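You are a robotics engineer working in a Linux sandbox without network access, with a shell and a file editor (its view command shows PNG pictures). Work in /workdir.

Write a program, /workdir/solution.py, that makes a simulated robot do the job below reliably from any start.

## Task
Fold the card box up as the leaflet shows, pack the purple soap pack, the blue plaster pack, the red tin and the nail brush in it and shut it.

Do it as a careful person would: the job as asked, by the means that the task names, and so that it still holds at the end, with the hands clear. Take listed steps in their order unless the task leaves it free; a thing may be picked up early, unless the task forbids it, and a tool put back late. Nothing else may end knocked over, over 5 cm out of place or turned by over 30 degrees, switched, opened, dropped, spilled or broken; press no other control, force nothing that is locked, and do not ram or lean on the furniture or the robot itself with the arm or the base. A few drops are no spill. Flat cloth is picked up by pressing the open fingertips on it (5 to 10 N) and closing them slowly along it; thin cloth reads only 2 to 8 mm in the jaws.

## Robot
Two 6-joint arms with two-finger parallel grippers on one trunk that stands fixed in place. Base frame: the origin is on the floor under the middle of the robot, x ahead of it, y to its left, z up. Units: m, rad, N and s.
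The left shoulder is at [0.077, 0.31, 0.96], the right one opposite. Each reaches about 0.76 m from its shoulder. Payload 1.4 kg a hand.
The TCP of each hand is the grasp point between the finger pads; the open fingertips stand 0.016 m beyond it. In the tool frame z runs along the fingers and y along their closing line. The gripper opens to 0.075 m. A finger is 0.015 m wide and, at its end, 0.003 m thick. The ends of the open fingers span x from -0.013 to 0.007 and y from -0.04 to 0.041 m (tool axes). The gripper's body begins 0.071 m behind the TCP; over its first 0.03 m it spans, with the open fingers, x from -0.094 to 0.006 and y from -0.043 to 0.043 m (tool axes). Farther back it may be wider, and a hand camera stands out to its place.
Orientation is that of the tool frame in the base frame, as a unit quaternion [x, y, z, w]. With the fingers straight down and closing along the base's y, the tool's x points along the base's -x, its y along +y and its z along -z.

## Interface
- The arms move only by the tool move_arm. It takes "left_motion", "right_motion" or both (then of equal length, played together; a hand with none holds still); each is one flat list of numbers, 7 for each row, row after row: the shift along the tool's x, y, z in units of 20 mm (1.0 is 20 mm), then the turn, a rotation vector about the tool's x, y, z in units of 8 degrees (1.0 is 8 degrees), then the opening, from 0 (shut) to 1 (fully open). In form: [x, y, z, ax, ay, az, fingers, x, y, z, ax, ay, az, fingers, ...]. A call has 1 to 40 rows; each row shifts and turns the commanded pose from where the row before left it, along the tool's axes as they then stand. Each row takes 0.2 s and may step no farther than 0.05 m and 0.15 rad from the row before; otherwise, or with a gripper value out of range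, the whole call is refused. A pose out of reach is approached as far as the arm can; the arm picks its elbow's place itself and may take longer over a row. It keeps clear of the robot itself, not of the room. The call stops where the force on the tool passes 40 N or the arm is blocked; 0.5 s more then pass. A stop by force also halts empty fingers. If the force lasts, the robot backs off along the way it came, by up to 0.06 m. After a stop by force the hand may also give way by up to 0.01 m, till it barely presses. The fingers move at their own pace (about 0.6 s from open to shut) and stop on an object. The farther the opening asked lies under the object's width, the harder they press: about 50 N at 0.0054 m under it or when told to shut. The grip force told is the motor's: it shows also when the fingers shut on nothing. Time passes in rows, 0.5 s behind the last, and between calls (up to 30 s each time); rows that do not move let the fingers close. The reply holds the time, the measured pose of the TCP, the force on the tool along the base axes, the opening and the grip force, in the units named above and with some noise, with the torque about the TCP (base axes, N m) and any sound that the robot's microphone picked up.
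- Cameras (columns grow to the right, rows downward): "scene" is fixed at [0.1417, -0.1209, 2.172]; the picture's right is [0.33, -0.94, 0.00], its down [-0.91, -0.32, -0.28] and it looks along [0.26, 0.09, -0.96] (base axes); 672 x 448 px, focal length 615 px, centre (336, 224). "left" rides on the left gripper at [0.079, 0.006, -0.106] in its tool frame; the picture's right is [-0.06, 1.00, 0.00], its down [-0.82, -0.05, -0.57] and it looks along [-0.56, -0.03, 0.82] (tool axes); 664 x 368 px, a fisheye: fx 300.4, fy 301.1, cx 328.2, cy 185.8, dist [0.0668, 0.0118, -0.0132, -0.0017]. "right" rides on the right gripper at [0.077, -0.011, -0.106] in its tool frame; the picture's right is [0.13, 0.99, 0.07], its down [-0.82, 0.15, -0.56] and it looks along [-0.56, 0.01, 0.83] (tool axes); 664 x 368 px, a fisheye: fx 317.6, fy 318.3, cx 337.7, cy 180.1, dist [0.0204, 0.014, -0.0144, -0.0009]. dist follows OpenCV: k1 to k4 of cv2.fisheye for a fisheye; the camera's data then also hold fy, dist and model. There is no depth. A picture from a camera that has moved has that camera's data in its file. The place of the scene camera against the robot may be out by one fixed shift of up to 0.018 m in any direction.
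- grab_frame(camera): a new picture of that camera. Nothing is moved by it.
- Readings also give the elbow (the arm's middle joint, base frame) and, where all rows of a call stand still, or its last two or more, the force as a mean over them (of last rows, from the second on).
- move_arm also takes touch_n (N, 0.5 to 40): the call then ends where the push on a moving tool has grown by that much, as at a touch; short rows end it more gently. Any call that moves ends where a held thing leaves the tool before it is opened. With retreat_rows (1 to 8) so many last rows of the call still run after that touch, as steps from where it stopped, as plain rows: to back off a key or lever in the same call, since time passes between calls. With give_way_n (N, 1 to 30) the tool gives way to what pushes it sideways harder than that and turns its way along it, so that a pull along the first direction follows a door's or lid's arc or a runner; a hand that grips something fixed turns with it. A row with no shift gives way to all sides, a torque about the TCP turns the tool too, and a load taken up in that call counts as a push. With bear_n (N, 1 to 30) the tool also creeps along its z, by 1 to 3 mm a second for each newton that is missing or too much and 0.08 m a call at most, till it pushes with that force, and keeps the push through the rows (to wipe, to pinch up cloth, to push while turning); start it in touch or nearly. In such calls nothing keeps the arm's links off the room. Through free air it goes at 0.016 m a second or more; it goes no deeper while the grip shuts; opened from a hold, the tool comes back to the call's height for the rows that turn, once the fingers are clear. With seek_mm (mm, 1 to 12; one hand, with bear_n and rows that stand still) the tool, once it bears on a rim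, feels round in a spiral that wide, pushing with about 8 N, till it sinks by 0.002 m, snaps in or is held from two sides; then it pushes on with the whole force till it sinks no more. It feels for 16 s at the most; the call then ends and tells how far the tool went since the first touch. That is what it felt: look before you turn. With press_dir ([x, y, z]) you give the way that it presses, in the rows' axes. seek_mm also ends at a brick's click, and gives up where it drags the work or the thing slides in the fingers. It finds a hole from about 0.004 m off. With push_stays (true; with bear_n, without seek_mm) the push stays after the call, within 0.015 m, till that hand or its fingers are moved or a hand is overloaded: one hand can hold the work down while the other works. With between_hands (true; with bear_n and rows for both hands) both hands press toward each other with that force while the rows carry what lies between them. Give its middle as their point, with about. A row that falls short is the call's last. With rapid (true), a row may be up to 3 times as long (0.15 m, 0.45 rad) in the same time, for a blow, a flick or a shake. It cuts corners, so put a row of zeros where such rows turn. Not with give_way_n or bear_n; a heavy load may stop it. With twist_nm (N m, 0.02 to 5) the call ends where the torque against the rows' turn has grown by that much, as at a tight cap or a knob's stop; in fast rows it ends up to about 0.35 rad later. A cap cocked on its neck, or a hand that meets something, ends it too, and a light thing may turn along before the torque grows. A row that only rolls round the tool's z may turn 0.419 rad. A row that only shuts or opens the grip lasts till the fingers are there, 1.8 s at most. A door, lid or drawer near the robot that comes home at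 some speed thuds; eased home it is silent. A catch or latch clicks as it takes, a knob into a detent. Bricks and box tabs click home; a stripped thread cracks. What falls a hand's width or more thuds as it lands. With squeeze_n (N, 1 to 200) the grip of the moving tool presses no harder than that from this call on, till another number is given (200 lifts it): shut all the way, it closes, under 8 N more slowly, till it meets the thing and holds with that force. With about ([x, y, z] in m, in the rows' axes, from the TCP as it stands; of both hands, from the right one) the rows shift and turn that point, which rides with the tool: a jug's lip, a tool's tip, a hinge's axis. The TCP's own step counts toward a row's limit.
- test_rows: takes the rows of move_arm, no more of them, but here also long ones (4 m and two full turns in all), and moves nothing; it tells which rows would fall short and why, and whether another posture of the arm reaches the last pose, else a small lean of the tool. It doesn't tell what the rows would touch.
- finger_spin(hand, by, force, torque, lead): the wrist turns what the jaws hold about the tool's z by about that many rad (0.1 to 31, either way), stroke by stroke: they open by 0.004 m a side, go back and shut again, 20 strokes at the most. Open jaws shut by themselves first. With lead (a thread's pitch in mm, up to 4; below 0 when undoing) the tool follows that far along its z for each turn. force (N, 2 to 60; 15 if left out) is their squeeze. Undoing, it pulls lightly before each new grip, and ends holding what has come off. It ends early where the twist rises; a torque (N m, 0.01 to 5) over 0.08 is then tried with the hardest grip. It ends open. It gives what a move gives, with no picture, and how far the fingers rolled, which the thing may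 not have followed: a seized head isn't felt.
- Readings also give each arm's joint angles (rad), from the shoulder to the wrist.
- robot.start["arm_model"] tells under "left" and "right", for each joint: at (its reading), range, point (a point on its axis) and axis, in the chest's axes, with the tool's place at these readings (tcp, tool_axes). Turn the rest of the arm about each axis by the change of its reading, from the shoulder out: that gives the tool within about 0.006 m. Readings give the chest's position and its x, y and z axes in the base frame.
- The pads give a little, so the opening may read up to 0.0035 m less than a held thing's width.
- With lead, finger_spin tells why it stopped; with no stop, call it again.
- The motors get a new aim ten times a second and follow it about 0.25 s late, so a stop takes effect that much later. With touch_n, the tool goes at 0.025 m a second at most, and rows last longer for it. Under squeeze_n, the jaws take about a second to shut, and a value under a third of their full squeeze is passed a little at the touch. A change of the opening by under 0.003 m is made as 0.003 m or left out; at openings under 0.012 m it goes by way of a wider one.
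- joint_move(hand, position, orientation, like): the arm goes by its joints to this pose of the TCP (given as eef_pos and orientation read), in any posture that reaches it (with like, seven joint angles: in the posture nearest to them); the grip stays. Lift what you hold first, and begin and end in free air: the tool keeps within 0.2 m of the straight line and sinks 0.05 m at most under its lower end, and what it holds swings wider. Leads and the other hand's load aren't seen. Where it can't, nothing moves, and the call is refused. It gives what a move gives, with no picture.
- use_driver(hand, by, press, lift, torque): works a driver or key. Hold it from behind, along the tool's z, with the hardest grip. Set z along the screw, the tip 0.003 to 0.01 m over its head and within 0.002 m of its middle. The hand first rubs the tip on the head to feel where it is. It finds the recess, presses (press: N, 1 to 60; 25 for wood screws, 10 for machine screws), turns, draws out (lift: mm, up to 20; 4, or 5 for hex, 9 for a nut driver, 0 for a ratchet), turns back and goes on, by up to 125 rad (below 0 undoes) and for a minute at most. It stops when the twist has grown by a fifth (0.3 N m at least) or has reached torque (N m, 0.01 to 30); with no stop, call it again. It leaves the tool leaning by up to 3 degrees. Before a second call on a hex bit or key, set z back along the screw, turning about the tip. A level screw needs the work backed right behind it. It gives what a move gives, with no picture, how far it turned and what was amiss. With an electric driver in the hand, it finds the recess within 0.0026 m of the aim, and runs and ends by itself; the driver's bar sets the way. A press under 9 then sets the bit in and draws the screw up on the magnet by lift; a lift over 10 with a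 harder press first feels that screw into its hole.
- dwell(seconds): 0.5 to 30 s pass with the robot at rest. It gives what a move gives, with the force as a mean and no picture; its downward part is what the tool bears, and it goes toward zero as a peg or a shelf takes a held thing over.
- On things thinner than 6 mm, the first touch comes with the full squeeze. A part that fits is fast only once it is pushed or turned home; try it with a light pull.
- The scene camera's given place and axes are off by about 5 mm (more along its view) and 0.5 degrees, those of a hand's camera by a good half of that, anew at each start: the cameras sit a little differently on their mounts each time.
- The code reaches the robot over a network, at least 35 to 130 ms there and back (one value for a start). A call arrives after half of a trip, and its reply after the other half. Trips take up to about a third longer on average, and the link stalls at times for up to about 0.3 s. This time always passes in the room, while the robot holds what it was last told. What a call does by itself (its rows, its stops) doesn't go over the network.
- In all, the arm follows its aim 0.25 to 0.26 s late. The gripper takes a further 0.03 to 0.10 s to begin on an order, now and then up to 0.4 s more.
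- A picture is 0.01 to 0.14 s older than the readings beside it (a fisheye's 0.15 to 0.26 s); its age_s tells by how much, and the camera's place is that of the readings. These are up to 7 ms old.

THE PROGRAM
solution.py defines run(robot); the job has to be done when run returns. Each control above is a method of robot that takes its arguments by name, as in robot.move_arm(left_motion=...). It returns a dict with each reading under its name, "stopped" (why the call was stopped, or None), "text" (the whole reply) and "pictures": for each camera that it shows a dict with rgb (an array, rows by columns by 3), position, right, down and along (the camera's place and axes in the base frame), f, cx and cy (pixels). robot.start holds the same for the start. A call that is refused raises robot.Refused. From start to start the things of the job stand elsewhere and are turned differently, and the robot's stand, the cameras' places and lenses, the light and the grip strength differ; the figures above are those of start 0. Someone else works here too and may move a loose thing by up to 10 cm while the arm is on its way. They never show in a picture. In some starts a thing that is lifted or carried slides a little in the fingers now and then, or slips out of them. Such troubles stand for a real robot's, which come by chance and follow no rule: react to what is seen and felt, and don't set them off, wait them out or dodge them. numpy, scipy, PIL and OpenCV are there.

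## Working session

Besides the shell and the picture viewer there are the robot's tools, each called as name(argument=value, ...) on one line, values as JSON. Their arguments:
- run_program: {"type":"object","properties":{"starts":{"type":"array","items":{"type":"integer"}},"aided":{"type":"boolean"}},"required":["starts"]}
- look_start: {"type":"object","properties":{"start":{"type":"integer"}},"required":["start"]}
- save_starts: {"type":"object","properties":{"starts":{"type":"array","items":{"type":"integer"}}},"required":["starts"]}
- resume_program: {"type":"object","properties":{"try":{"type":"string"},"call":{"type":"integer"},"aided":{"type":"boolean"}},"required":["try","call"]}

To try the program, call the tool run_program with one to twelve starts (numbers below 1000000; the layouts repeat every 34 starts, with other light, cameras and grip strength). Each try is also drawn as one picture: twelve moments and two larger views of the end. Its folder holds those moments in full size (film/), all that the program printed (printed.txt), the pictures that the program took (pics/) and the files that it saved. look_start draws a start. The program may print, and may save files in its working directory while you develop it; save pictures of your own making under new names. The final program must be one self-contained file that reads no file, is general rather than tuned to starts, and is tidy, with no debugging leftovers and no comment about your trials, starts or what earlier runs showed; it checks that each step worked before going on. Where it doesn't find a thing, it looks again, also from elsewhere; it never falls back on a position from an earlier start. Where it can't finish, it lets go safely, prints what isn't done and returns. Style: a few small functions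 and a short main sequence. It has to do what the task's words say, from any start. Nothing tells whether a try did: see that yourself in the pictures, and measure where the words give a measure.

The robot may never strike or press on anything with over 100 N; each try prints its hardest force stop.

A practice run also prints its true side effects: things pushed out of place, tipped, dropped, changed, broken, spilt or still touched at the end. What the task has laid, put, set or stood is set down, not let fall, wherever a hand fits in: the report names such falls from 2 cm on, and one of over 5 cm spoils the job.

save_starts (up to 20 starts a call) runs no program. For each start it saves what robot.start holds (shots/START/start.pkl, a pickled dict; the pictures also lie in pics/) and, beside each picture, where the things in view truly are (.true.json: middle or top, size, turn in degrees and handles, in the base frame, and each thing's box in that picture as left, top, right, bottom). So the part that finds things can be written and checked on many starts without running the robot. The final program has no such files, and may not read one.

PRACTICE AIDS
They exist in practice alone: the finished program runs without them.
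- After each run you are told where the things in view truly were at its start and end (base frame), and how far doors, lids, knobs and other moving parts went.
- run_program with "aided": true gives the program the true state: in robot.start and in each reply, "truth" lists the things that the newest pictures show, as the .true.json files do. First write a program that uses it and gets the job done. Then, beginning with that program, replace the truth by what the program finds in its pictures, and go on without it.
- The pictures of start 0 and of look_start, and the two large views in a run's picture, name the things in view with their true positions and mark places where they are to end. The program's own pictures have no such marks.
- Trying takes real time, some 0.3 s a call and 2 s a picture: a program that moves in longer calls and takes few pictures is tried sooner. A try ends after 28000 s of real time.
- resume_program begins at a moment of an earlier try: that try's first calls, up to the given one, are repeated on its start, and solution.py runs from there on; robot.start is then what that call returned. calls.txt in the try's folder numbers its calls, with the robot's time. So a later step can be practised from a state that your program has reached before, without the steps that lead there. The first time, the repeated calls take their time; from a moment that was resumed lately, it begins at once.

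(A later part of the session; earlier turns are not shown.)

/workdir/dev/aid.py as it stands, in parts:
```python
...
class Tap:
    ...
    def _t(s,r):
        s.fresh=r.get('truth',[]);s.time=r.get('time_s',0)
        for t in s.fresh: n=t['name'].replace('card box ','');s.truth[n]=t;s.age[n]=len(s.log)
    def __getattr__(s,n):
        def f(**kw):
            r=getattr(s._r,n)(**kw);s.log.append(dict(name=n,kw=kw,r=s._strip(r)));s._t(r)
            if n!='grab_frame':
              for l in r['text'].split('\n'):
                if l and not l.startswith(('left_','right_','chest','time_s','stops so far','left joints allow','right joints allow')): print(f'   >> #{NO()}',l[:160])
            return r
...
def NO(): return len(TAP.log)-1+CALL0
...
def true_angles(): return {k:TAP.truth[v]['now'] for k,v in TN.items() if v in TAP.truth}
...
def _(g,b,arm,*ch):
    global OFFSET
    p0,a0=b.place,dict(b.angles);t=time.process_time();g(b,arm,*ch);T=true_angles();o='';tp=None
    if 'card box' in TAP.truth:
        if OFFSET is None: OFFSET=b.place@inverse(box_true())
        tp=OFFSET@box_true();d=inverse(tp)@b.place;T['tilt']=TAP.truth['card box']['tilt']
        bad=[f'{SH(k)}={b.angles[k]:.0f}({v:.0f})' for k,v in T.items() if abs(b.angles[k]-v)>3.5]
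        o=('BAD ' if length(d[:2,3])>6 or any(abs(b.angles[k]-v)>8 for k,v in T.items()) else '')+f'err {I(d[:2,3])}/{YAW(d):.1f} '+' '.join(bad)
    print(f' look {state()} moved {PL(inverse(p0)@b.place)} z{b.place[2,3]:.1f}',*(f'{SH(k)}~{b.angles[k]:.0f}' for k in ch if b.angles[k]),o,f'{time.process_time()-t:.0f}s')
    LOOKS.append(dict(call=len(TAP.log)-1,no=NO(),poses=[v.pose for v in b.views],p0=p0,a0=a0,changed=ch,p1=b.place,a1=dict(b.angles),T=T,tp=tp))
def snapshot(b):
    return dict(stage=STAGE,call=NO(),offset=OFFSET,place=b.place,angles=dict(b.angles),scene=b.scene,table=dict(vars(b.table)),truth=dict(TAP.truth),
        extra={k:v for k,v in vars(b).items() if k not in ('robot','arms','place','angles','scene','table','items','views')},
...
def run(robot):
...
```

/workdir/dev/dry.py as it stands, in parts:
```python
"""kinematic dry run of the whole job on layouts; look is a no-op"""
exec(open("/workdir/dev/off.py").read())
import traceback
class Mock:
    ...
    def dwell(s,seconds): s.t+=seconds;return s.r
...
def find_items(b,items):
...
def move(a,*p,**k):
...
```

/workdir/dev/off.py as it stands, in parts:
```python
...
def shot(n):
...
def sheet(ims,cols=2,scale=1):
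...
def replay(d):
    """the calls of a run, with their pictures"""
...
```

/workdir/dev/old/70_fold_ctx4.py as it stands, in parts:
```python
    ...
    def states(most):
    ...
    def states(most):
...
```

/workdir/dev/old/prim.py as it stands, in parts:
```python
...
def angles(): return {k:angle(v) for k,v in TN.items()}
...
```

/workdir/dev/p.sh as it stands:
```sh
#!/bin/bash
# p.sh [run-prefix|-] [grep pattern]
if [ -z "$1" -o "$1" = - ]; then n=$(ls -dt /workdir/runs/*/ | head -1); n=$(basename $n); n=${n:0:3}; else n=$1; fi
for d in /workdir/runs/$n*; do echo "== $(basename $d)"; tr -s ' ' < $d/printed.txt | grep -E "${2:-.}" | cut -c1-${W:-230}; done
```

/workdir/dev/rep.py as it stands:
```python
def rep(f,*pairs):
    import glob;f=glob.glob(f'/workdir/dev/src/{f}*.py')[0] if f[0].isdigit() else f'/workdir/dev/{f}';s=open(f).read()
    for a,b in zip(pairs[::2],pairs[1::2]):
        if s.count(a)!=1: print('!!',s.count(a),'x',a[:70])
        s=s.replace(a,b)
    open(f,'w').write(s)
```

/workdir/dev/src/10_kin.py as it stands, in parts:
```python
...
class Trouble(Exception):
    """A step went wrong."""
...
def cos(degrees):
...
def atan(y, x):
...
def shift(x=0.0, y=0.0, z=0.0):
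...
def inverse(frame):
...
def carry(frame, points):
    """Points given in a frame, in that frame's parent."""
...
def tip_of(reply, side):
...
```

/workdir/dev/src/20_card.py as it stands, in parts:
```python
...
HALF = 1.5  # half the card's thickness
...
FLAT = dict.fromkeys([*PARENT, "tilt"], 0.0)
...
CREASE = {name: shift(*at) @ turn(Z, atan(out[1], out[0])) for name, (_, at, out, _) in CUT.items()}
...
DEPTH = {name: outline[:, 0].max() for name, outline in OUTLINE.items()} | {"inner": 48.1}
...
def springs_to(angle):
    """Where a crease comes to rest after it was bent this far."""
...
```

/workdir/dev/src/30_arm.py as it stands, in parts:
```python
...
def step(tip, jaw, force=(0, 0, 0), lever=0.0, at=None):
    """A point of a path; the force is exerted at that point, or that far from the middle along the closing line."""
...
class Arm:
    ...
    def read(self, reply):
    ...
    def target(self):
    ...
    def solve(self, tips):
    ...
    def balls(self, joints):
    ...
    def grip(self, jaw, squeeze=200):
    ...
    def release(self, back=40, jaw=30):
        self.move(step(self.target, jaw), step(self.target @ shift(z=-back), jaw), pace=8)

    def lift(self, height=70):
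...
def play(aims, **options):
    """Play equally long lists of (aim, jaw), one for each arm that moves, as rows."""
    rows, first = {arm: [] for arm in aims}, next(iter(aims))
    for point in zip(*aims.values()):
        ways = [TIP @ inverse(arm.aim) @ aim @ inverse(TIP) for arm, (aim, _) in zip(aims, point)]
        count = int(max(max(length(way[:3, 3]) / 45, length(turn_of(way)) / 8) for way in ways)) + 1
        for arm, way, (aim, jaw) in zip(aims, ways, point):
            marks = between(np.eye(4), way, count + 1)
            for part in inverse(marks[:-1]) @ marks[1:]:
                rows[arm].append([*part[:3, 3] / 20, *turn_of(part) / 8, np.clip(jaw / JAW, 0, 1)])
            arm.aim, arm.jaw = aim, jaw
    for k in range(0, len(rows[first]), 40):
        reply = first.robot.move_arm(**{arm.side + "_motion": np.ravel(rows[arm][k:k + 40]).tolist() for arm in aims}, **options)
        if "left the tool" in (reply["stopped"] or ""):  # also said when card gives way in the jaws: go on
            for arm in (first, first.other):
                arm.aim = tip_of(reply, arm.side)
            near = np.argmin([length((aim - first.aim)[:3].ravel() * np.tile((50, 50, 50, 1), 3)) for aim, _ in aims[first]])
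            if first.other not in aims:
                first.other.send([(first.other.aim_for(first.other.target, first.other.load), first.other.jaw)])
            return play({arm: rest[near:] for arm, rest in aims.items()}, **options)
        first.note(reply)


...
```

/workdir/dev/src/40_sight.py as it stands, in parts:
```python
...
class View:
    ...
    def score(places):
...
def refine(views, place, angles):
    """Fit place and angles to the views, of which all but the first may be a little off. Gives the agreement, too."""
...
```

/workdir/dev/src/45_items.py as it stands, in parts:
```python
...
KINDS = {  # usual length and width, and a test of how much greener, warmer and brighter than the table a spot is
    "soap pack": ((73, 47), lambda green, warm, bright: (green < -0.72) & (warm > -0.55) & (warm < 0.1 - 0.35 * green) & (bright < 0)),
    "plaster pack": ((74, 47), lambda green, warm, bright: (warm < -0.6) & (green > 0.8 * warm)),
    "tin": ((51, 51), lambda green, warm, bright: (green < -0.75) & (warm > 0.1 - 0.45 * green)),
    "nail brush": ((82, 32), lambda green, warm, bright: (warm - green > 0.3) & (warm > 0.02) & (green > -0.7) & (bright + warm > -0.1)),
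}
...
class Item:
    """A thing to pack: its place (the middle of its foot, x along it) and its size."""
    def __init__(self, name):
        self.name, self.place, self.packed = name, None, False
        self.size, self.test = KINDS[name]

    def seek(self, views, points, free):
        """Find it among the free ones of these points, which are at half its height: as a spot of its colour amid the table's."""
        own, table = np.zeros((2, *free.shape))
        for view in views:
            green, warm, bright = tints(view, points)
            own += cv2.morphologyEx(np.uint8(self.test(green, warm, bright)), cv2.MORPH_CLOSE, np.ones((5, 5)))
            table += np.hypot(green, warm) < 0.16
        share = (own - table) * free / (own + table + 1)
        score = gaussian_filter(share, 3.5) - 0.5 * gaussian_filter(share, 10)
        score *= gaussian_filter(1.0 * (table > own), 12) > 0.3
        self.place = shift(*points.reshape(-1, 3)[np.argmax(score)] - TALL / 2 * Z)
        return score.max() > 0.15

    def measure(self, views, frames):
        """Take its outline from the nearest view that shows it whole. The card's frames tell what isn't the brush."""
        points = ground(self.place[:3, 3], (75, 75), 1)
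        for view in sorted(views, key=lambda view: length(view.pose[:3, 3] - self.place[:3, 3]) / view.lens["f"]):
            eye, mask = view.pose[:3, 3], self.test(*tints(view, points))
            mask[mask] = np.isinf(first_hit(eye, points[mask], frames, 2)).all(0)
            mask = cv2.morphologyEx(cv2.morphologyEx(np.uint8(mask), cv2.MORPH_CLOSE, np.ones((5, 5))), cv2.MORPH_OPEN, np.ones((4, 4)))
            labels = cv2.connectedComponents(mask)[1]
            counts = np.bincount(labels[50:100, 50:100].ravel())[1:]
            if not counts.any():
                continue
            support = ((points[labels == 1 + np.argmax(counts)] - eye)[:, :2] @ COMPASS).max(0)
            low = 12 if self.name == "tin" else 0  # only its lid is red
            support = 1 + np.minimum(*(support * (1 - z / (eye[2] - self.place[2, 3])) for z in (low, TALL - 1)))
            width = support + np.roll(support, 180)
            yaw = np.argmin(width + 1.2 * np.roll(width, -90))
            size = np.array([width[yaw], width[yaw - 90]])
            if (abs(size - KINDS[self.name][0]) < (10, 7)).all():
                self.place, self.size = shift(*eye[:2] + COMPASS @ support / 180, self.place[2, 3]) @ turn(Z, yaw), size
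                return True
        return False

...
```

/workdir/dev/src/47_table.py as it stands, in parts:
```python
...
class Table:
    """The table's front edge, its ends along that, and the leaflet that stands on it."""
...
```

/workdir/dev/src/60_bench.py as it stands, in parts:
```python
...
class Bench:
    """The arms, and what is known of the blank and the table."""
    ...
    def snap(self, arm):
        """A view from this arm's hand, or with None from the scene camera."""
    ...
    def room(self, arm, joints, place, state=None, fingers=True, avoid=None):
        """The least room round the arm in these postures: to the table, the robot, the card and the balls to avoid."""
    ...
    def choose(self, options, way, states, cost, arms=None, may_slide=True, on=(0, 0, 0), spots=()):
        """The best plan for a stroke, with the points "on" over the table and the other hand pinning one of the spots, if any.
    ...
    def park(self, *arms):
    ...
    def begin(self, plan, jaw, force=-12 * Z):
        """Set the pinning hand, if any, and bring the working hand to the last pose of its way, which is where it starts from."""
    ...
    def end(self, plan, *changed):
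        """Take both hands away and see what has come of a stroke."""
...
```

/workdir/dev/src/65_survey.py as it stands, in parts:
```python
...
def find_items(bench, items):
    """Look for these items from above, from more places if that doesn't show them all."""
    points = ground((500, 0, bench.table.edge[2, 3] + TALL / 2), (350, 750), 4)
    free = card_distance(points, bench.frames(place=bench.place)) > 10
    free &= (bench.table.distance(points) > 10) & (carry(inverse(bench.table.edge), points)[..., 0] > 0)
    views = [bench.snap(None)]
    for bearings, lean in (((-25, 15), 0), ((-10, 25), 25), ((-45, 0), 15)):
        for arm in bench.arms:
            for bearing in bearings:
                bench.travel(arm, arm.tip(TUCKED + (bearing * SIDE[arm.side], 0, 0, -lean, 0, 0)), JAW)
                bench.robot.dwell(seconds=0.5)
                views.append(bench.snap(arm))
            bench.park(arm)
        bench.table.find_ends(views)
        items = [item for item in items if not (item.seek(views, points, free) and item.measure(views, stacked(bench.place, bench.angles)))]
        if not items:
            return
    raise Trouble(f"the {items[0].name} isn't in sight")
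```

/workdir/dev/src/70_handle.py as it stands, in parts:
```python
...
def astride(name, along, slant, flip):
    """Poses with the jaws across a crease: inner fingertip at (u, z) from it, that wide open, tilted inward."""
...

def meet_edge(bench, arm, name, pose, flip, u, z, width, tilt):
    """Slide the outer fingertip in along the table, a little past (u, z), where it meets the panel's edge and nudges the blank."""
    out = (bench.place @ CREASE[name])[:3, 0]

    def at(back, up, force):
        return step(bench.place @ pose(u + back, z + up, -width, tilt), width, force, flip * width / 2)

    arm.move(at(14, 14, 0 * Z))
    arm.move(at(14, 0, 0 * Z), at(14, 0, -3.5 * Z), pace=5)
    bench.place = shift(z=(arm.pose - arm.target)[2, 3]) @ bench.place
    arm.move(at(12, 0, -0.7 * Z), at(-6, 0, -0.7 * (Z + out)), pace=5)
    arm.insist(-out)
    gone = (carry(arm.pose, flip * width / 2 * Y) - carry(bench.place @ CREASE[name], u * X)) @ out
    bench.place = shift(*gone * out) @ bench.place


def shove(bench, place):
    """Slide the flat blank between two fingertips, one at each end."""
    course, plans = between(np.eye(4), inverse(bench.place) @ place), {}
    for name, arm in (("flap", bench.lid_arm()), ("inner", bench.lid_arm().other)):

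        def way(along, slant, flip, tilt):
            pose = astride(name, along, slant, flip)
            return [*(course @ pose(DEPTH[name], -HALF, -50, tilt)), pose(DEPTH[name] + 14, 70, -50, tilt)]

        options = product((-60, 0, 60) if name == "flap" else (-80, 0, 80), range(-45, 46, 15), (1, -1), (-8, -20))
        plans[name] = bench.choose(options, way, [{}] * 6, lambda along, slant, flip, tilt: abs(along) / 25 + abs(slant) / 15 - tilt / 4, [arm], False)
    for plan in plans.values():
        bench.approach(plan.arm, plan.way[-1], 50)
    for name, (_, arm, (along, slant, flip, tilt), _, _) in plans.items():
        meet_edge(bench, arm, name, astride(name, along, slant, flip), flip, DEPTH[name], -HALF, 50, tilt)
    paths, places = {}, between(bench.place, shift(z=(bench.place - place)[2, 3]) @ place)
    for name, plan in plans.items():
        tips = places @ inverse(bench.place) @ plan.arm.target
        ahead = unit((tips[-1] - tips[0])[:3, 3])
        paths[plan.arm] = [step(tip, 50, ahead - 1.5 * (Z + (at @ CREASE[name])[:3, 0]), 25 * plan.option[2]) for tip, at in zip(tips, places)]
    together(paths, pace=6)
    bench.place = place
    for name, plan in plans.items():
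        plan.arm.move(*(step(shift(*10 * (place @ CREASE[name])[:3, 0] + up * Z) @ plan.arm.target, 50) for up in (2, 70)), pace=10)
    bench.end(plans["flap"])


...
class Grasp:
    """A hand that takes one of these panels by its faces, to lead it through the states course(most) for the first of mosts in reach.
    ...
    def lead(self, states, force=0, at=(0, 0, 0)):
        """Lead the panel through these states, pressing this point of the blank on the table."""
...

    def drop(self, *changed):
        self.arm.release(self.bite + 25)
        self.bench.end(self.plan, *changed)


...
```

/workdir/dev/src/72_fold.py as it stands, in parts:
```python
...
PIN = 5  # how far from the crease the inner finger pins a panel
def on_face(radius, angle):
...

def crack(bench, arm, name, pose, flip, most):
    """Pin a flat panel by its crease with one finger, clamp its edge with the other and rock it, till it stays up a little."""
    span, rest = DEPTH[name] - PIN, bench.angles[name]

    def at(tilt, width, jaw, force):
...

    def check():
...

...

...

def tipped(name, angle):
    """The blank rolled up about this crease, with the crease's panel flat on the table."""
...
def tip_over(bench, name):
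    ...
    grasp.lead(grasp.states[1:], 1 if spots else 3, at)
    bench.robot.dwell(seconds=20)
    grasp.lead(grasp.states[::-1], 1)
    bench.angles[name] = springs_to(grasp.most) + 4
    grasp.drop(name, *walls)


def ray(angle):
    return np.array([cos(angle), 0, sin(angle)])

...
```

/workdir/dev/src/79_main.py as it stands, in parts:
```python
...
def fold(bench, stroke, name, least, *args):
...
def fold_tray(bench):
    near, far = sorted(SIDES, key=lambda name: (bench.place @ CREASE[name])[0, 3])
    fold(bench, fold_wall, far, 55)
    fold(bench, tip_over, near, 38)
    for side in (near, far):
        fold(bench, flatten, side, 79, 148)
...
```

```bash
cd /workdir/dev; mkdir -p old/e; mv e[0-9]*.py old/e/ 2>/dev/null; cat > e1.py <<'E'
QUIET+=('meet_edge','insist','grip','trial','fold_wall')
_state=state
def state(full=False): return _state(full) if full else f'#{NO()}'
def trial(bench,arm,name,pose,flip,N,sq,PIN=5):
    span=DEPTH[name]-PIN;o=f'N{N} sq{sq} pin{PIN}:'
    def at(tilt,width,jaw,force):
        return step(bench.place@pose(*on_face(PIN,tilt+3),width,tilt),jaw,-force*Z,-flip*width*(.5 if tilt>-1 else .1))
    def show():
        T=inverse(bench.place@CREASE[name])@arm.pose;i,u=carry(T,np.outer((-.5,.5),flip*arm.width*Y))
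        return f" [a{true_angles()[name]:.1f} t{atan(u[2]-i[2],u[0]-i[0]):.1f} w{arm.width:.1f} g{arm.reply[arm.side+'_grasp_force']:.0f}]"
    meet_edge(bench,arm,name,pose,flip,DEPTH[name],-HALF,span+2,-8)
    arm.move(at(-3,span,span+2,N),pace=2);o+=show()
    arm.grip(0,sq);o+=show()
    for t in (1,5,9):
        arm.move(at(t,arm.width,0,N),pace=3);o+=show()
        if arm.width<30: break
    arm.move(at(-3,span,0,8),pace=6)
    arm.move(step(bench.place@pose(PIN,12,span,-3),span+5),squeeze_n=200)
    arm.move(step(bench.place@pose(30,1,span,5),span+5,-3*Z),pace=8)
    arm.move(step(bench.place@pose(0,70,50,0),50));print(o);bench.robot.dwell(seconds=.5);bench.place=refine([bench.snap(arm)],bench.place,FLAT)[1]
def fold_wall(bench,name):
    bench.angles=dict(FLAT)
    def way(along,flip,tilt):
        pose=astride(name,along,0,flip)
        return [pose(DEPTH[name]+14,-HALF,-48,-8),pose(3,6,42,tilt),pose(0,70,50,0)]
    for flip in (1,-1):
        plan=bench.choose(product((-40,0,40),(flip,),(15,)),way,[{name:0}]*3,lambda along,flip,tilt:abs(along)/80,on=carry(CREASE[name],70*X))
        arm,(along,flip,tilt)=plan.arm,plan.option;pose=astride(name,along,0,flip);bench.begin(plan,50)
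        for N,sq in ((13,12),(13,8),(13,5),(18,8),(18,12)): trial(bench,arm,name,pose,flip,N,sq)
        bench.park()
    raise Done
E
python3 b.py 072_start73 199 e1.py
```

```text
072_start73 199
```

resume_program(try="072_start73", call=199, aided=true)

```text
start 73: the program ran to its end; ended at 639 s after 157 calls; force stops 0; side effects: none; picture: runs/073_start73/film.png
truly, at the start (base frame, m): card box middle [0.464, 0.107, 0.75], turned 160.0 degrees; purple soap pack middle [0.395, -0.317, 0.76], turned -148.0 degrees; card box inside top [0.463, 0.106, 0.751], turned 160.0 degrees; blue plaster pack middle [0.342, 0.362, 0.759], turned -127.0 degrees; red tin middle [0.346, 0.526, 0.759], turned 152.0 degrees; nail brush middle [0.583, -0.413, 0.759], turned -1.0 degrees; card box right lid wing middle [0.287, -0.055, 0.75], turned to 0.0 degrees (shut 90.0, open 0.0); card box right front ear middle [0.385, 0.25, 0.75], turned to -0.0 degrees (shut 90.0, open 0.0); card box lid middle [0.393, -0.09, 0.75], turned to 0.0 degrees (shut 90.0, open 0.0); card box right side middle [0.349, 0.149, 0.75], turned to 0.0 degrees (shut 90.0, open 0.0); card box lid flap middle [0.36, -0.181, 0.75], turned to 0.0 degrees (shut 90.0, open 0.0); card box right back ear middle [0.313, 0.048, 0.75], turned to 0.0 degrees (shut 90.0, open 0.0); card box back wall middle [0.427, 0.006, 0.75], turned to -0.0 degrees (shut 90.0, open 0.0); card box front wall middle [0.5, 0.208, 0.75], turned to -0.0 degrees (shut 90.0, open 0.0); card box wall top middle [0.51, 0.235, 0.75], turned to -0.0 degrees (shut 90.0, open 0.0); card box left lid wing middle [0.497, -0.13, 0.75], turned to 0.0 degrees (shut 90.0, open 0.0)
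truly, at the end (base frame, m): card box middle [0.314, 0.06, 0.75], turned -175.0 degrees; purple soap pack middle [0.379, -0.446, 0.76], turned 179.0 degrees; card box inside top [0.314, 0.059, 0.751], turned -175.0 degrees; blue plaster pack middle [0.444, 0.508, 0.759], turned 179.0 degrees; red tin middle [0.346, 0.526, 0.759], turned 152.0 degrees; nail brush middle [0.583, -0.413, 0.759], turned -1.0 degrees; card box inner wall middle [0.3, 0.224, 0.75], turned to 0.0 degrees (shut 90.0, open 0.0); card box lid flap middle [0.34, -0.245, 0.75], turned to 0.0 degrees (shut 90.0, open 0.0); card box wall top middle [0.302, 0.196, 0.75], turned to -0.0 degrees (shut 90.0, open 0.0); card box front wall middle [0.305, 0.167, 0.75], turned to 0.0 degrees (shut 90.0, open 0.0); card box left front ear middle [0.426, 0.178, 0.75], turned to 0.3 degrees (shut 90.0, open 0.0); card box right lid wing middle [0.221, -0.161, 0.75], turned to -0.0 degrees (shut 90.0, open 0.0); card box right front ear middle [0.183, 0.157, 0.75], turned to -0.0 degrees (shut 90.0, open 0.0); card box lid middle [0.332, -0.148, 0.75], turned to 0.0 degrees (shut 90.0, open 0.0)
truly, parts that move: card box right lid wing turns from 90 (shut) to 0 (open) degrees: 0 at the start, 0 to 0 on the way, -0 at the end; card box right front ear turns from 90 (shut) to 0 (open) degrees: -0 at the start, -0 to -0 on the way, -0 at the end; card box lid turns from 90 (shut) to 0 (open) degrees: 0 at the start, 0 to 0 on the way, 0 at the end; card box right side turns from 90 (shut) to 0 (open) degrees: 0 at the start, 0 to 0 on the way, 0 at the end; card box lid flap turns from 90 (shut) to 0 (open) degrees: 0 at the start, 0 to 0 on the way, 0 at the end; card box right back ear turns from 90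 (shut) to 0 (open) degrees: 0 at the start, 0 to 0 on the way, 0 at the end; card box back wall turns from 90 (shut) to 0 (open) degrees: -0 at the start, -0 to -0 on the way, -0 at the end; card box front wall turns from 90 (shut) to 0 (open) degrees: -0 at the start, -0 to 0.1 on the way, 0 at the end
```

```bash
cd /workdir; dev/p.sh
```

```text
== 073_start73
RESUMED #199 box=364,60/179
STAGE 1 fold_wall s- t369 #199 box=364,60/179
 chose fold_wall l 40 1 15 sc14 0s
 look #204 moved -1,-1/0 z748.5 err 0,-3/-0.1 1s
N13 sq12 pin5: [a-0.0 t-2.9 w46.5 g0] [a-0.0 t0.0 w0.0 g2] [a-0.0 t0.0 w0.0 g0]
N13 sq8 pin5: [a-0.0 t-2.9 w47.3 g0] [a-0.0 t-2.6 w42.3 g6] [a4.0 t1.7 w42.0 g5] [a-0.0 t4.4 w19.3 g0]
N13 sq5 pin5: [a0.0 t-2.6 w47.9 g0] [a0.2 t-2.5 w45.9 g6] [a4.1 t1.4 w45.9 g5] [a7.7 t5.1 w45.9 g6] [a11.4 t9.2 w45.9 g6]
N18 sq8 pin5: [a0.0 t-2.2 w47.3 g0] [a0.0 t-2.0 w44.0 g6] [a3.7 t1.9 w44.0 g6] [a-0.0 t3.7 w14.3 g0]
N18 sq12 pin5: [a-0.1 t-2.5 w47.9 g0] [a-0.0 t0.0 w0.0 g44] [a-0.0 t0.0 w0.0 g44]
 chose fold_wall l 40 -1 15 sc14 0s
 look #276 moved -1,3/-0 z750.0 err 0,-2/-0.2 0s
N13 sq12 pin5: [a0.0 t-2.9 w47.3 g0] [a0.2 t-2.6 w42.6 g12] [a4.1 t1.4 w42.6 g12] [a8.1 t5.4 w42.6 g13] [a11.9 t9.3 w42.6 g13]
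N13 sq8 pin5: [a0.0 t-3.2 w47.0 g0] [a0.3 t-2.8 w45.4 g7] [a4.1 t0.9 w45.4 g7] [a7.9 t4.7 w45.4 g7] [a11.7 t8.7 w45.4 g7]
N13 sq5 pin5: [a0.0 t-2.7 w47.9 g0] [a0.1 t-2.6 w46.2 g7] [a3.9 t1.2 w46.2 g7] [a7.9 t5.2 w45.9 g7] [a11.8 t9.1 w45.9 g7]
N18 sq8 pin5: [a0.0 t-2.9 w47.3 g0] [a0.3 t-2.8 w44.5 g9] [a4.2 t1.3 w44.5 g8] [a7.9 t5.0 w44.5 g9] [a11.6 t8.7 w44.5 g9]
N18 sq12 pin5: [a0.0 t-2.4 w47.3 g0] [a-0.0 t-2.4 w46.8 g14] [a3.5 t1.1 w46.8 g13] [a7.5 t5.1 w46.8 g13] [a11.3 t8.7 w46.8 g14]
END t639 #356 box=314,60/-175
 
```

```bash
cd /workdir; cat > /tmp/t.py <<'E'
import glob,pickle,numpy as np
for f in sorted(glob.glob('runs/0[3-7]*/log.pkl')):
    try: L=pickle.load(open(f,'rb'))
    except Exception as e: continue
    for k,l in enumerate(L):
        r=l.get('r',{})
        if r.get('stopped') and k:
            p=next(x['r'] for x in L[k-1::-1] if 'left_wrist_force' in x['r']);n=next((x['r'] for x in L[k+1:] if 'left_wrist_force' in x['r']),r)
            mv=[h for h in('left','right') if h+'_motion' in l['kw']]
            if len(mv)!=1: continue
            o='left' if mv[0]=='right' else 'right';m=mv[0]
            F=lambda r,h:int(r[h+'_wrist_force'][2])
            print(f[5:8],k,r['stopped'][-45:],'mover',F(p,m),F(r,m),F(n,m),'w',p[m+'_width'],r[m+'_width'],'g',p[m+'_grasp_force'],r[m+'_grasp_force'],'other',F(p,o),F(r,o),F(n,o),'dz',round(1000*(r[o+'_eef_pos'][2]-p[o+'_eef_pos'][2]),1))
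E
python3 /tmp/t.py | tail -32 | cut -c1-170
```

```text
035 49 l; the commanded pose is now the measured one mover 0 3 0 w 0.0499 0.0047 g 0.0 3.8 other -1 0 0 dz -0.1
037 34 ); the commanded pose is now the measured one mover 0 0 0 w 0.0 0.0 g 39.8 0.0 other 13 5 5 dz 3.7
045 9 l; the commanded pose is now the measured one mover 6 2 2 w 0.0084 0.0047 g 7.8 2.4 other 0 0 0 dz 0.0
058 25 l; the commanded pose is now the measured one mover 10 2 2 w 0.0357 0.0279 g 6.5 0.1 other 16 4 4 dz 4.0
059 13 l; the commanded pose is now the measured one mover 11 2 2 w 0.0357 0.0264 g 7.4 1.0 other 15 4 17 dz 3.7
059 16 l; the commanded pose is now the measured one mover 6 1 1 w 0.0282 0.0205 g 3.1 1.5 other 17 5 17 dz 4.0
060 22 l; the commanded pose is now the measured one mover 11 3 2 w 0.0397 0.0313 g 4.6 8.7 other 16 4 15 dz 3.5
061 12 l; the commanded pose is now the measured one mover 3 2 0 w 0.0549 0.0378 g 1.3 7.2 other 14 5 16 dz 3.7
061 19 l; the commanded pose is now the measured one mover 5 1 0 w 0.0239 0.0155 g 6.3 2.8 other 15 5 16 dz 3.3
062 14 l; the commanded pose is now the measured one mover 7 1 0 w 0.0394 0.0372 g 5.6 8.9 other 14 4 16 dz 3.5
072 143 l; the commanded pose is now the measured one mover 6 0 0 w 0.0326 0.0204 g 6.5 0.1 other -1 -1 -1 dz -0.1
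072 150 l; the commanded pose is now the measured one mover 7 0 -1 w 0.0055 0.0 g 57.0 42.0 other -1 0 -1 dz 0.0
072 170 l; the commanded pose is now the measured one mover 4 5 0 w 0.0251 0.0072 g 10.1 21.4 other -1 0 -1 dz 0.1
```

```bash
cd /workdir/dev; cp -r src old/src3; cat > /tmp/ed.py <<'E'
from rep import rep
s=open('src/72_fold.py').read()
a,b=s.index('def crack('),s.index('def tipped(')
s=s[:a]+'''def crack(bench, name):
    """Pin a panel by its crease with one finger, clamp its edge with the other and rock it, so that it stays up a little more."""

    def way(along, flip, tilt):
        pose = astride(name, along, 0, flip)
        return [pose(DEPTH[name] + 14, -HALF, -48, -8), pose(3, 6, 42, tilt), pose(0, 70, 50, 0)]

    plan = bench.choose(product((-40, 0, 40), (1, -1), (46, 54, 62)), way, [{name: 0}] * 2, lambda along, flip, tilt: abs(along) / 80 - tilt / 2,
                        on=carry(CREASE[name], 70 * X))
    arm, (along, flip, most), rest = plan.arm, plan.option, bench.angles[name]
    pose, span = astride(name, along, 0, flip), (DEPTH[name] - PIN) * cos(rest)

    def at(tilt, jaw, force):
        lever = -flip * span * (0.5 if tilt > -1 else 0.25)
        return step(bench.place @ pose(*on_face(PIN, rest + tilt + 3), span, tilt), jaw, -force * Z, lever)

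    bench.begin(plan, 50)
    meet_edge(bench, arm, name, pose, flip, DEPTH[name] * cos(rest + 8) / cos(8), span + 2 + rest / 2, -8)
    arm.move(at(-3, span + 2, 13 - rest / 4), pace=2)
    arm.grip(0, 5)
    arm.move(at(1, 0, 13), pace=3)
    arm.move(*(at(tilt, 0, 13) for tilt in np.linspace(4, most, 4)), pace=3, squeeze_n=10)
    if arm.width < span - 12:
        raise Trouble("the fingers lost the card's edge")
    bench.robot.dwell(seconds=15)
    bench.angles[name] = springs_to(rest + most + 3) + 5
    arm.move(at(bench.angles[name] - rest, 0, 11), pace=6)
    arm.release(50, span + 12)
    bench.end(plan, name)


def bend(bench, name):
    """Take a wall by its faces and bend it over in the jaws."""
    foot = CREASE[name][:3, 3]
    grasp = Grasp(bench, [name], 20, (-40, 0, 40), lambda most: [{name: angle} for angle in np.linspace(86, most, 4)], (140, 128, 116), on=foot)
    grasp.lead(grasp.states, 3, foot)
    bench.robot.dwell(seconds=10)
    grasp.lead(grasp.states[::-1], 1, foot)
    bench.angles[name] = springs_to(grasp.most)
    grasp.drop(name)


'''+s[b:]
open('src/72_fold.py','w').write(s)
rep('72','''    bench.robot.dwell(seconds=20)
    grasp.lead(grasp.states[::-1], 1)
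    bench.angles[name] = springs_to(grasp.most) + 4
    grasp.drop(name, *walls)
''','''    bench.robot.dwell(seconds=20)
    bent = [name, ("wing", name[1])] if spots else [name]
    bench.angles |= dict.fromkeys(bent, springs_to(grasp.most) + 4)
    if spots:
        grasp.unpin(grasp.states[-1] | {name: springs_to(grasp.most)})
    grasp.lead(grasp.states[::-1], 1)
    grasp.drop(*bent, *walls)
''')
rep('70','def meet_edge(bench, arm, name, pose, flip, u, z, width, tilt):','def meet_edge(bench, arm, name, pose, flip, u, width, tilt):',
'a little past (u, z), where','to a little short of u from the crease, where','pose(u + back, z + up,','pose(u + back, up - HALF,','DEPTH[name], -HALF, 50, tilt)\n    paths','DEPTH[name], 50, tilt)\n    paths',
'''    def drop(self''','''    def unpin(self, state):
        """Take the other hand away while the blank is held in this state."""
        angles, self.bench.angles = self.bench.angles, self.bench.angles | state
        try:
            self.arm.other.release(60, 2)
            self.bench.park(self.arm.other)
        finally:
            self.bench.angles, self.plan = angles, self.plan._replace(pin=None)

    def drop(self''')
rep('30','''        self.move(step(self.target, jaw), step(self.target @ shift(z=-back), jaw), pace=8)
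''','''        self.jaw = max(self.jaw, self.width)
        self.move(step(self.target, jaw), step(self.target @ shift(z=-back), jaw), pace=8, squeeze_n=200)
''','''            for arm in (first, first.other):
                arm.aim = tip_of(reply, arm.side)
''','''            for arm in (first, first.other):
                arm.aim, arm.adrift = tip_of(reply, arm.side), True
''','if first.other not in aims:','if first.other not in aims and first.other.load.any():')
rep('79','''    fold(bench, fold_wall, far, 55)
    fold(bench, tip_over, near, 38)
''','''    fold(bench, crack, far, 31)
    fold(bench, bend, far, 55)
    fold(bench, tip_over, near, 38)
''')
rep('45','self.size, self.test = KINDS[name]','self.size, self.test = np.array(KINDS[name][0]), KINDS[name][1]')
rep('65','''    raise Trouble(f"the {items[0].name} isn't in sight")''','''    for item in items:
        item.place = None
    raise Trouble(f"the {items[0].name} isn't in sight")''')
rep('aid.py',"s.time=r.get('time_s',0)","s.time=r.get('time_s') or s.__dict__.get('time',0)","T=T,tp=tp))\n","T=T,tp=tp))\n    if CHEAT: b.angles|={k:v for k,v in T.items() if abs(b.angles[k]-v)>8}\n","STOP=99","STOP=99;CHEAT=1")
E
PYTHONPATH=. python3 /tmp/ed.py; export OMP_NUM_THREADS=1; V=1 python3 dry.py 2 | head -12
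cat > /tmp/t.py <<'E'
exec(open("/workdir/dev/off.py").read())
L=replay('/workdir/runs/072_start84')
print([(k,l['kw']['camera']) for k,l in enumerate(L) if l['name']=='grab_frame' and k>88])
sheet([cv2.imread(l['file']) for k,l in enumerate(L) if l['name']=='grab_frame' and k in (93,96,99,110)])
E
python3 /tmp/t.py
```

```text
2 30s robot 1475s calls 320 looks 80 
 crack s+ r (-40, 1, 62) 14  
 bend s+ r (('side', 1), 0, 10, -1) 14  [tip_o s->440,-60/10] 
 tip_o s- r (('side', 1), -40, 10, 1) 14  
 tip_o s- r (('side', 1), -45, 0, 1) 14 [-116.6  -30.     1.5] !room tip_o s- -18 -33 49 
 flatt s- r (25, 60, 40, 0) 14 [50.  40.   1.5] 
 flatt s+ r (-25, 80, 40, 0) 14 [0.  0.  1.5] 
 fold_ e++ r (0, 0, 225, 30) 14 [  0.  110.    1.5] 
 fold_ e-+ r (0, 0.6, 0, 0) 14 [-50.  170.    1.5] 
 fold_ e+- r (0, 0, 225, 15) 14 [ 50.  -40.    1.5] 
 fold_ e-- r (0, 0, 0, 0) 14 [-50.    0.    1.5] 
 flatt s- l (25, 0, 40, 0) 14 [   0.  -110.     1.5] 
[(89, 'right'), (91, 'left'), (92, 'right'), (93, 'scene'), (96, 'left'), (99, 'left'), (103, 'right'), (106, 'right'), (110, 'left'), (113, 'left'), (117, 'right'), (120, 'right'), (124, 'left'), (127, 'left'), (131, 'right'), (134, 'right'), (137, 'left'), (138, 'right'), (139, 'scene')]
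```

View /workdir/v/m.png

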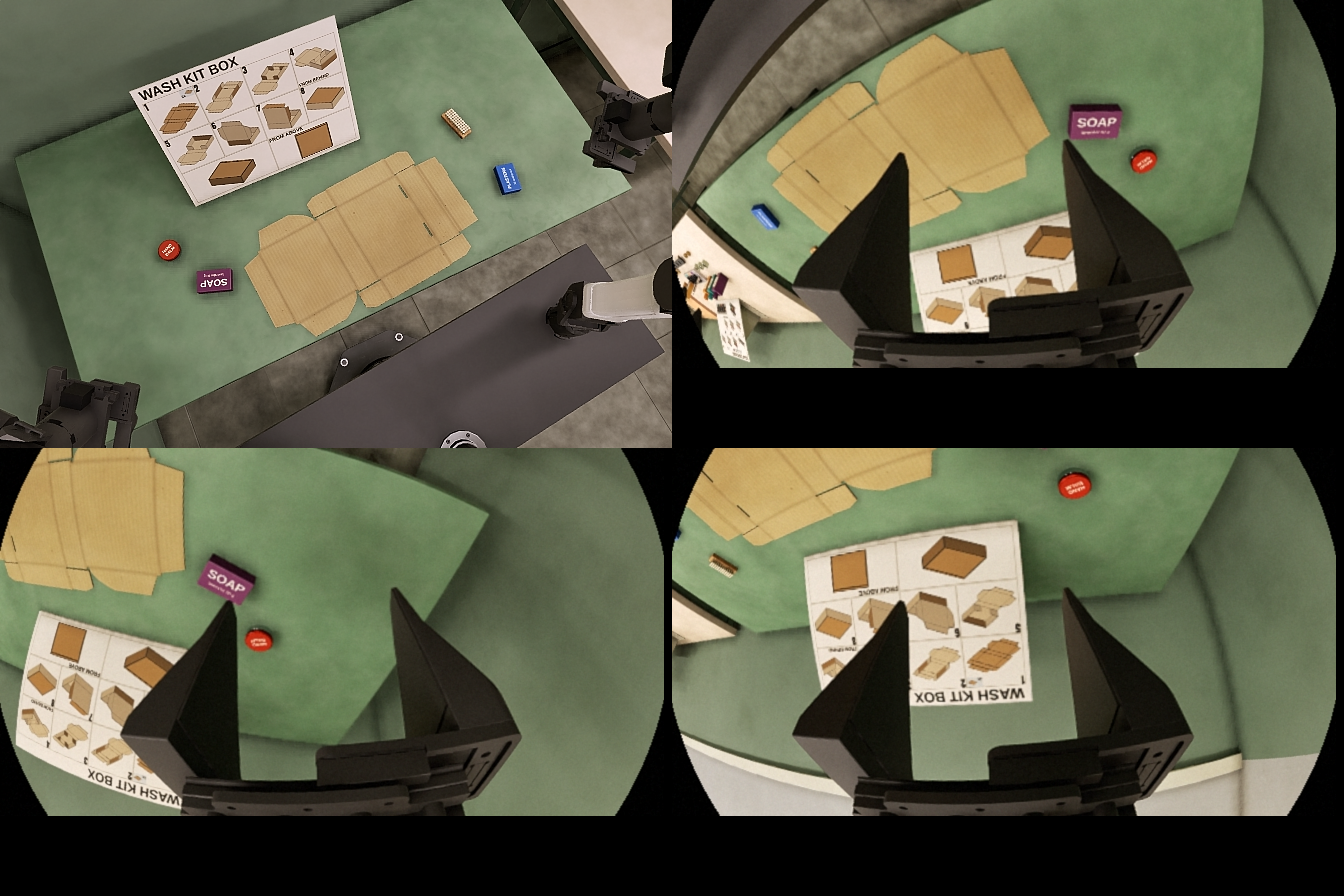

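```bash
cd /workdir/dev; cat >> off.py <<'E'
class Replay:
    class Refused(Exception): pass
    def __init__(s,L,k=0): s.L,s.k,s.start=L,k,L[k]['r']
    def __getattr__(s,n):
        def f(**kw):
            s.k+=1;assert s.L[s.k]['name']==n,(s.k,n);return s.L[s.k]['r']
        return f
def restored(d,call,L=None):
    L=L or replay(d);SN=pickle.load(open(d+'/state.pkl','rb'))[0];S=pickle.loads(SN[call]);k=call-(min(SN) if 'RESUMED' in open(d+'/printed.txt').read(200) else 0)
    r=Replay(L,k);r.start=next(l['r'] for l in L[k::-1] if 'left_width' in l['r']);b=Bench(r);b.place,b.angles,b.scene=S['place'],S['angles'],S['scene'];b.table=Table.__new__(Table);vars(b.table).update(S['table']);vars(b).update(S['extra'])
    for o,x in zip(b.items+b.arms,S['items']+S['arms']): vars(o).update(x)
    return b,S
E
cat > /tmp/t.py <<'E'
exec(open("/workdir/dev/off.py").read())
b,S=restored('/workdir/runs/072_start84',92)
src=open('/workdir/dev/src/45_items.py').read().replace("            if (abs(size - KINDS","            print(self.name,self.place[:2,3],size)\n            if (abs(size - KINDS").replace("        return score.max() >","        print(self.name,score.max())\n        return score.max() >");exec(src);b.items=[Item(n) for n in KINDS]
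try: find_items(b,b.items)
except Trouble: pass
print(S['truth']['red tin'])
for nm in ('purple soap pack','blue plaster pack','red tin','nail brush'):
    z=np.array([shot(n)[1][nm]['size'] for n in range(34) if nm in shot(n)[1]])*1000;print(nm,z.min(0),z.max(0))
E
python3 /tmp/t.py | cut -c1-300 | (head -16; tail -5)
```

```text
soap pack 0.8202038317365803
soap pack [486. 270.] [75.4 47.2]
plaster pack 0.79415775125471
plaster pack [ 358. -426.] [66.3 44.4]
tin 0.7351460419526352
tin [598. 326.] [43.1 42.8]
tin [598. 326.] [43.2 42.5]
tin [598. 326.] [44.6 43.8]
tin [598. 326.] [35.1 30.9]
nail brush 0.6357470021729127
nail brush [ 538. -406.] [75.1 28.3]
tin 0.8200219260350357
tin [598. 326.] [43.6 43.5]
tin [598. 326.] [44.4 42.7]
tin [598. 326.] [43.1 42.8]
tin [598. 326.] [43.2 42.5]
```

```bash
cd /workdir/dev; python3 /tmp/t.py | cut -c1-300 | tail -5
```

```text
{'name': 'red tin', 'centre': [0.596, 0.329, 0.75], 'size': [0.048, 0.048, 0.019], 'yaw': -70.0, 'tilt': 0, 'foot_top_z': [0.741, 0.76]}
purple soap pack [67. 43. 21.] [78. 50. 24.]
blue plaster pack [69. 43. 19.] [80. 50. 22.]
red tin [47. 47. 18.] [54. 54. 22.]
nail brush [76. 30. 21.] [89. 35. 25.]
```

```bash
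cd /workdir/dev; cat > /tmp/ed.py <<'E'
from rep import rep
rep('45','support = 1 + np','support = 2 + np','< (10, 7))','< (12, 9))')
E
PYTHONPATH=. python3 /tmp/ed.py; cat > /tmp/t.py <<'E'
import sys;sys.argv=['x'];exec(open("/workdir/dev/dry.py").read())
_u=Grasp.unpin
def u(g,state):
    a=g.arm.other;b=g.bench
    print('pin joints',a.goal,'worker',g.arm.goal,g.most);print((inverse(b.place)@a.target)[:3]);print((inverse(b.place)@g.arm.target)[:3])
    for d in (0,20,40,60):
        j=a.solve(a.target@shift(z=-d))[0];print(d,b.room(a,j,b.place,state),b.room(a,j,b.place,g.states[-1]),b.room(a,j,b.place,FLAT,avoid=g.arm.balls(g.arm.goal)))
    sys.stderr.write(sys.stdout.getvalue());sys.exit()
Grasp.unpin=u
N=2;CUR=''
with contextlib.redirect_stdout(io.StringIO()): run(Mock(N))
E
python3 /tmp/t.py
```

```text
pin joints [ -60.4   41.5   32.9 -124.3    3.   -32.5] worker [  33.9  -24.9   58.4  -81.   -18.1 -105.9] 85
[[   0.3    0.9    0.3 -116.6]
 [   0.7   -0.    -0.7  -30. ]
 [  -0.6    0.4   -0.6    1.5]]
[[  0.    0.6   0.8 -92.5]
 [  1.   -0.   -0.  -45. ]
 [  0.    0.8  -0.6 203.1]]
0 7.770147387762677 7.770147387762677 7.770147387762677
20 16.91860791398254 16.91860791398254 3.0718933307228724
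40 19.4424692816198 19.4424692816198 -8.365127251073375
60 17.952508837303746 17.952508837303746 -17.843630278711167
```

```bash
cd /workdir/dev; cat > /tmp/ed.py <<'E'
from rep import rep
rep('72','''    if spots:
        grasp.unpin(grasp.states[-1] | {name: springs_to(grasp.most)})
    grasp.lead(grasp.states[::-1], 1)
''','''    grasp.lead(grasp.states[:2:-1], 1)
    if spots:
        grasp.unpin(grasp.states[3])
    grasp.lead(grasp.states[2::-1], 1)
''')
rep('70','self.arm.other.release(60, 2)','self.arm.other.lift()')
E
PYTHONPATH=. python3 /tmp/ed.py; python3 dry.py 2; python3 b.py stop=11
```

```text
2 32s [tip_o s->440,-60/10] [tip_o back>420,-30/2] [twist w+>420,-60/10] [twist flap>420,-60/-14] [flatt w+>420,-60/10] [flatt w->400,-60/-6] [flatt w->400,-60/-14]
```

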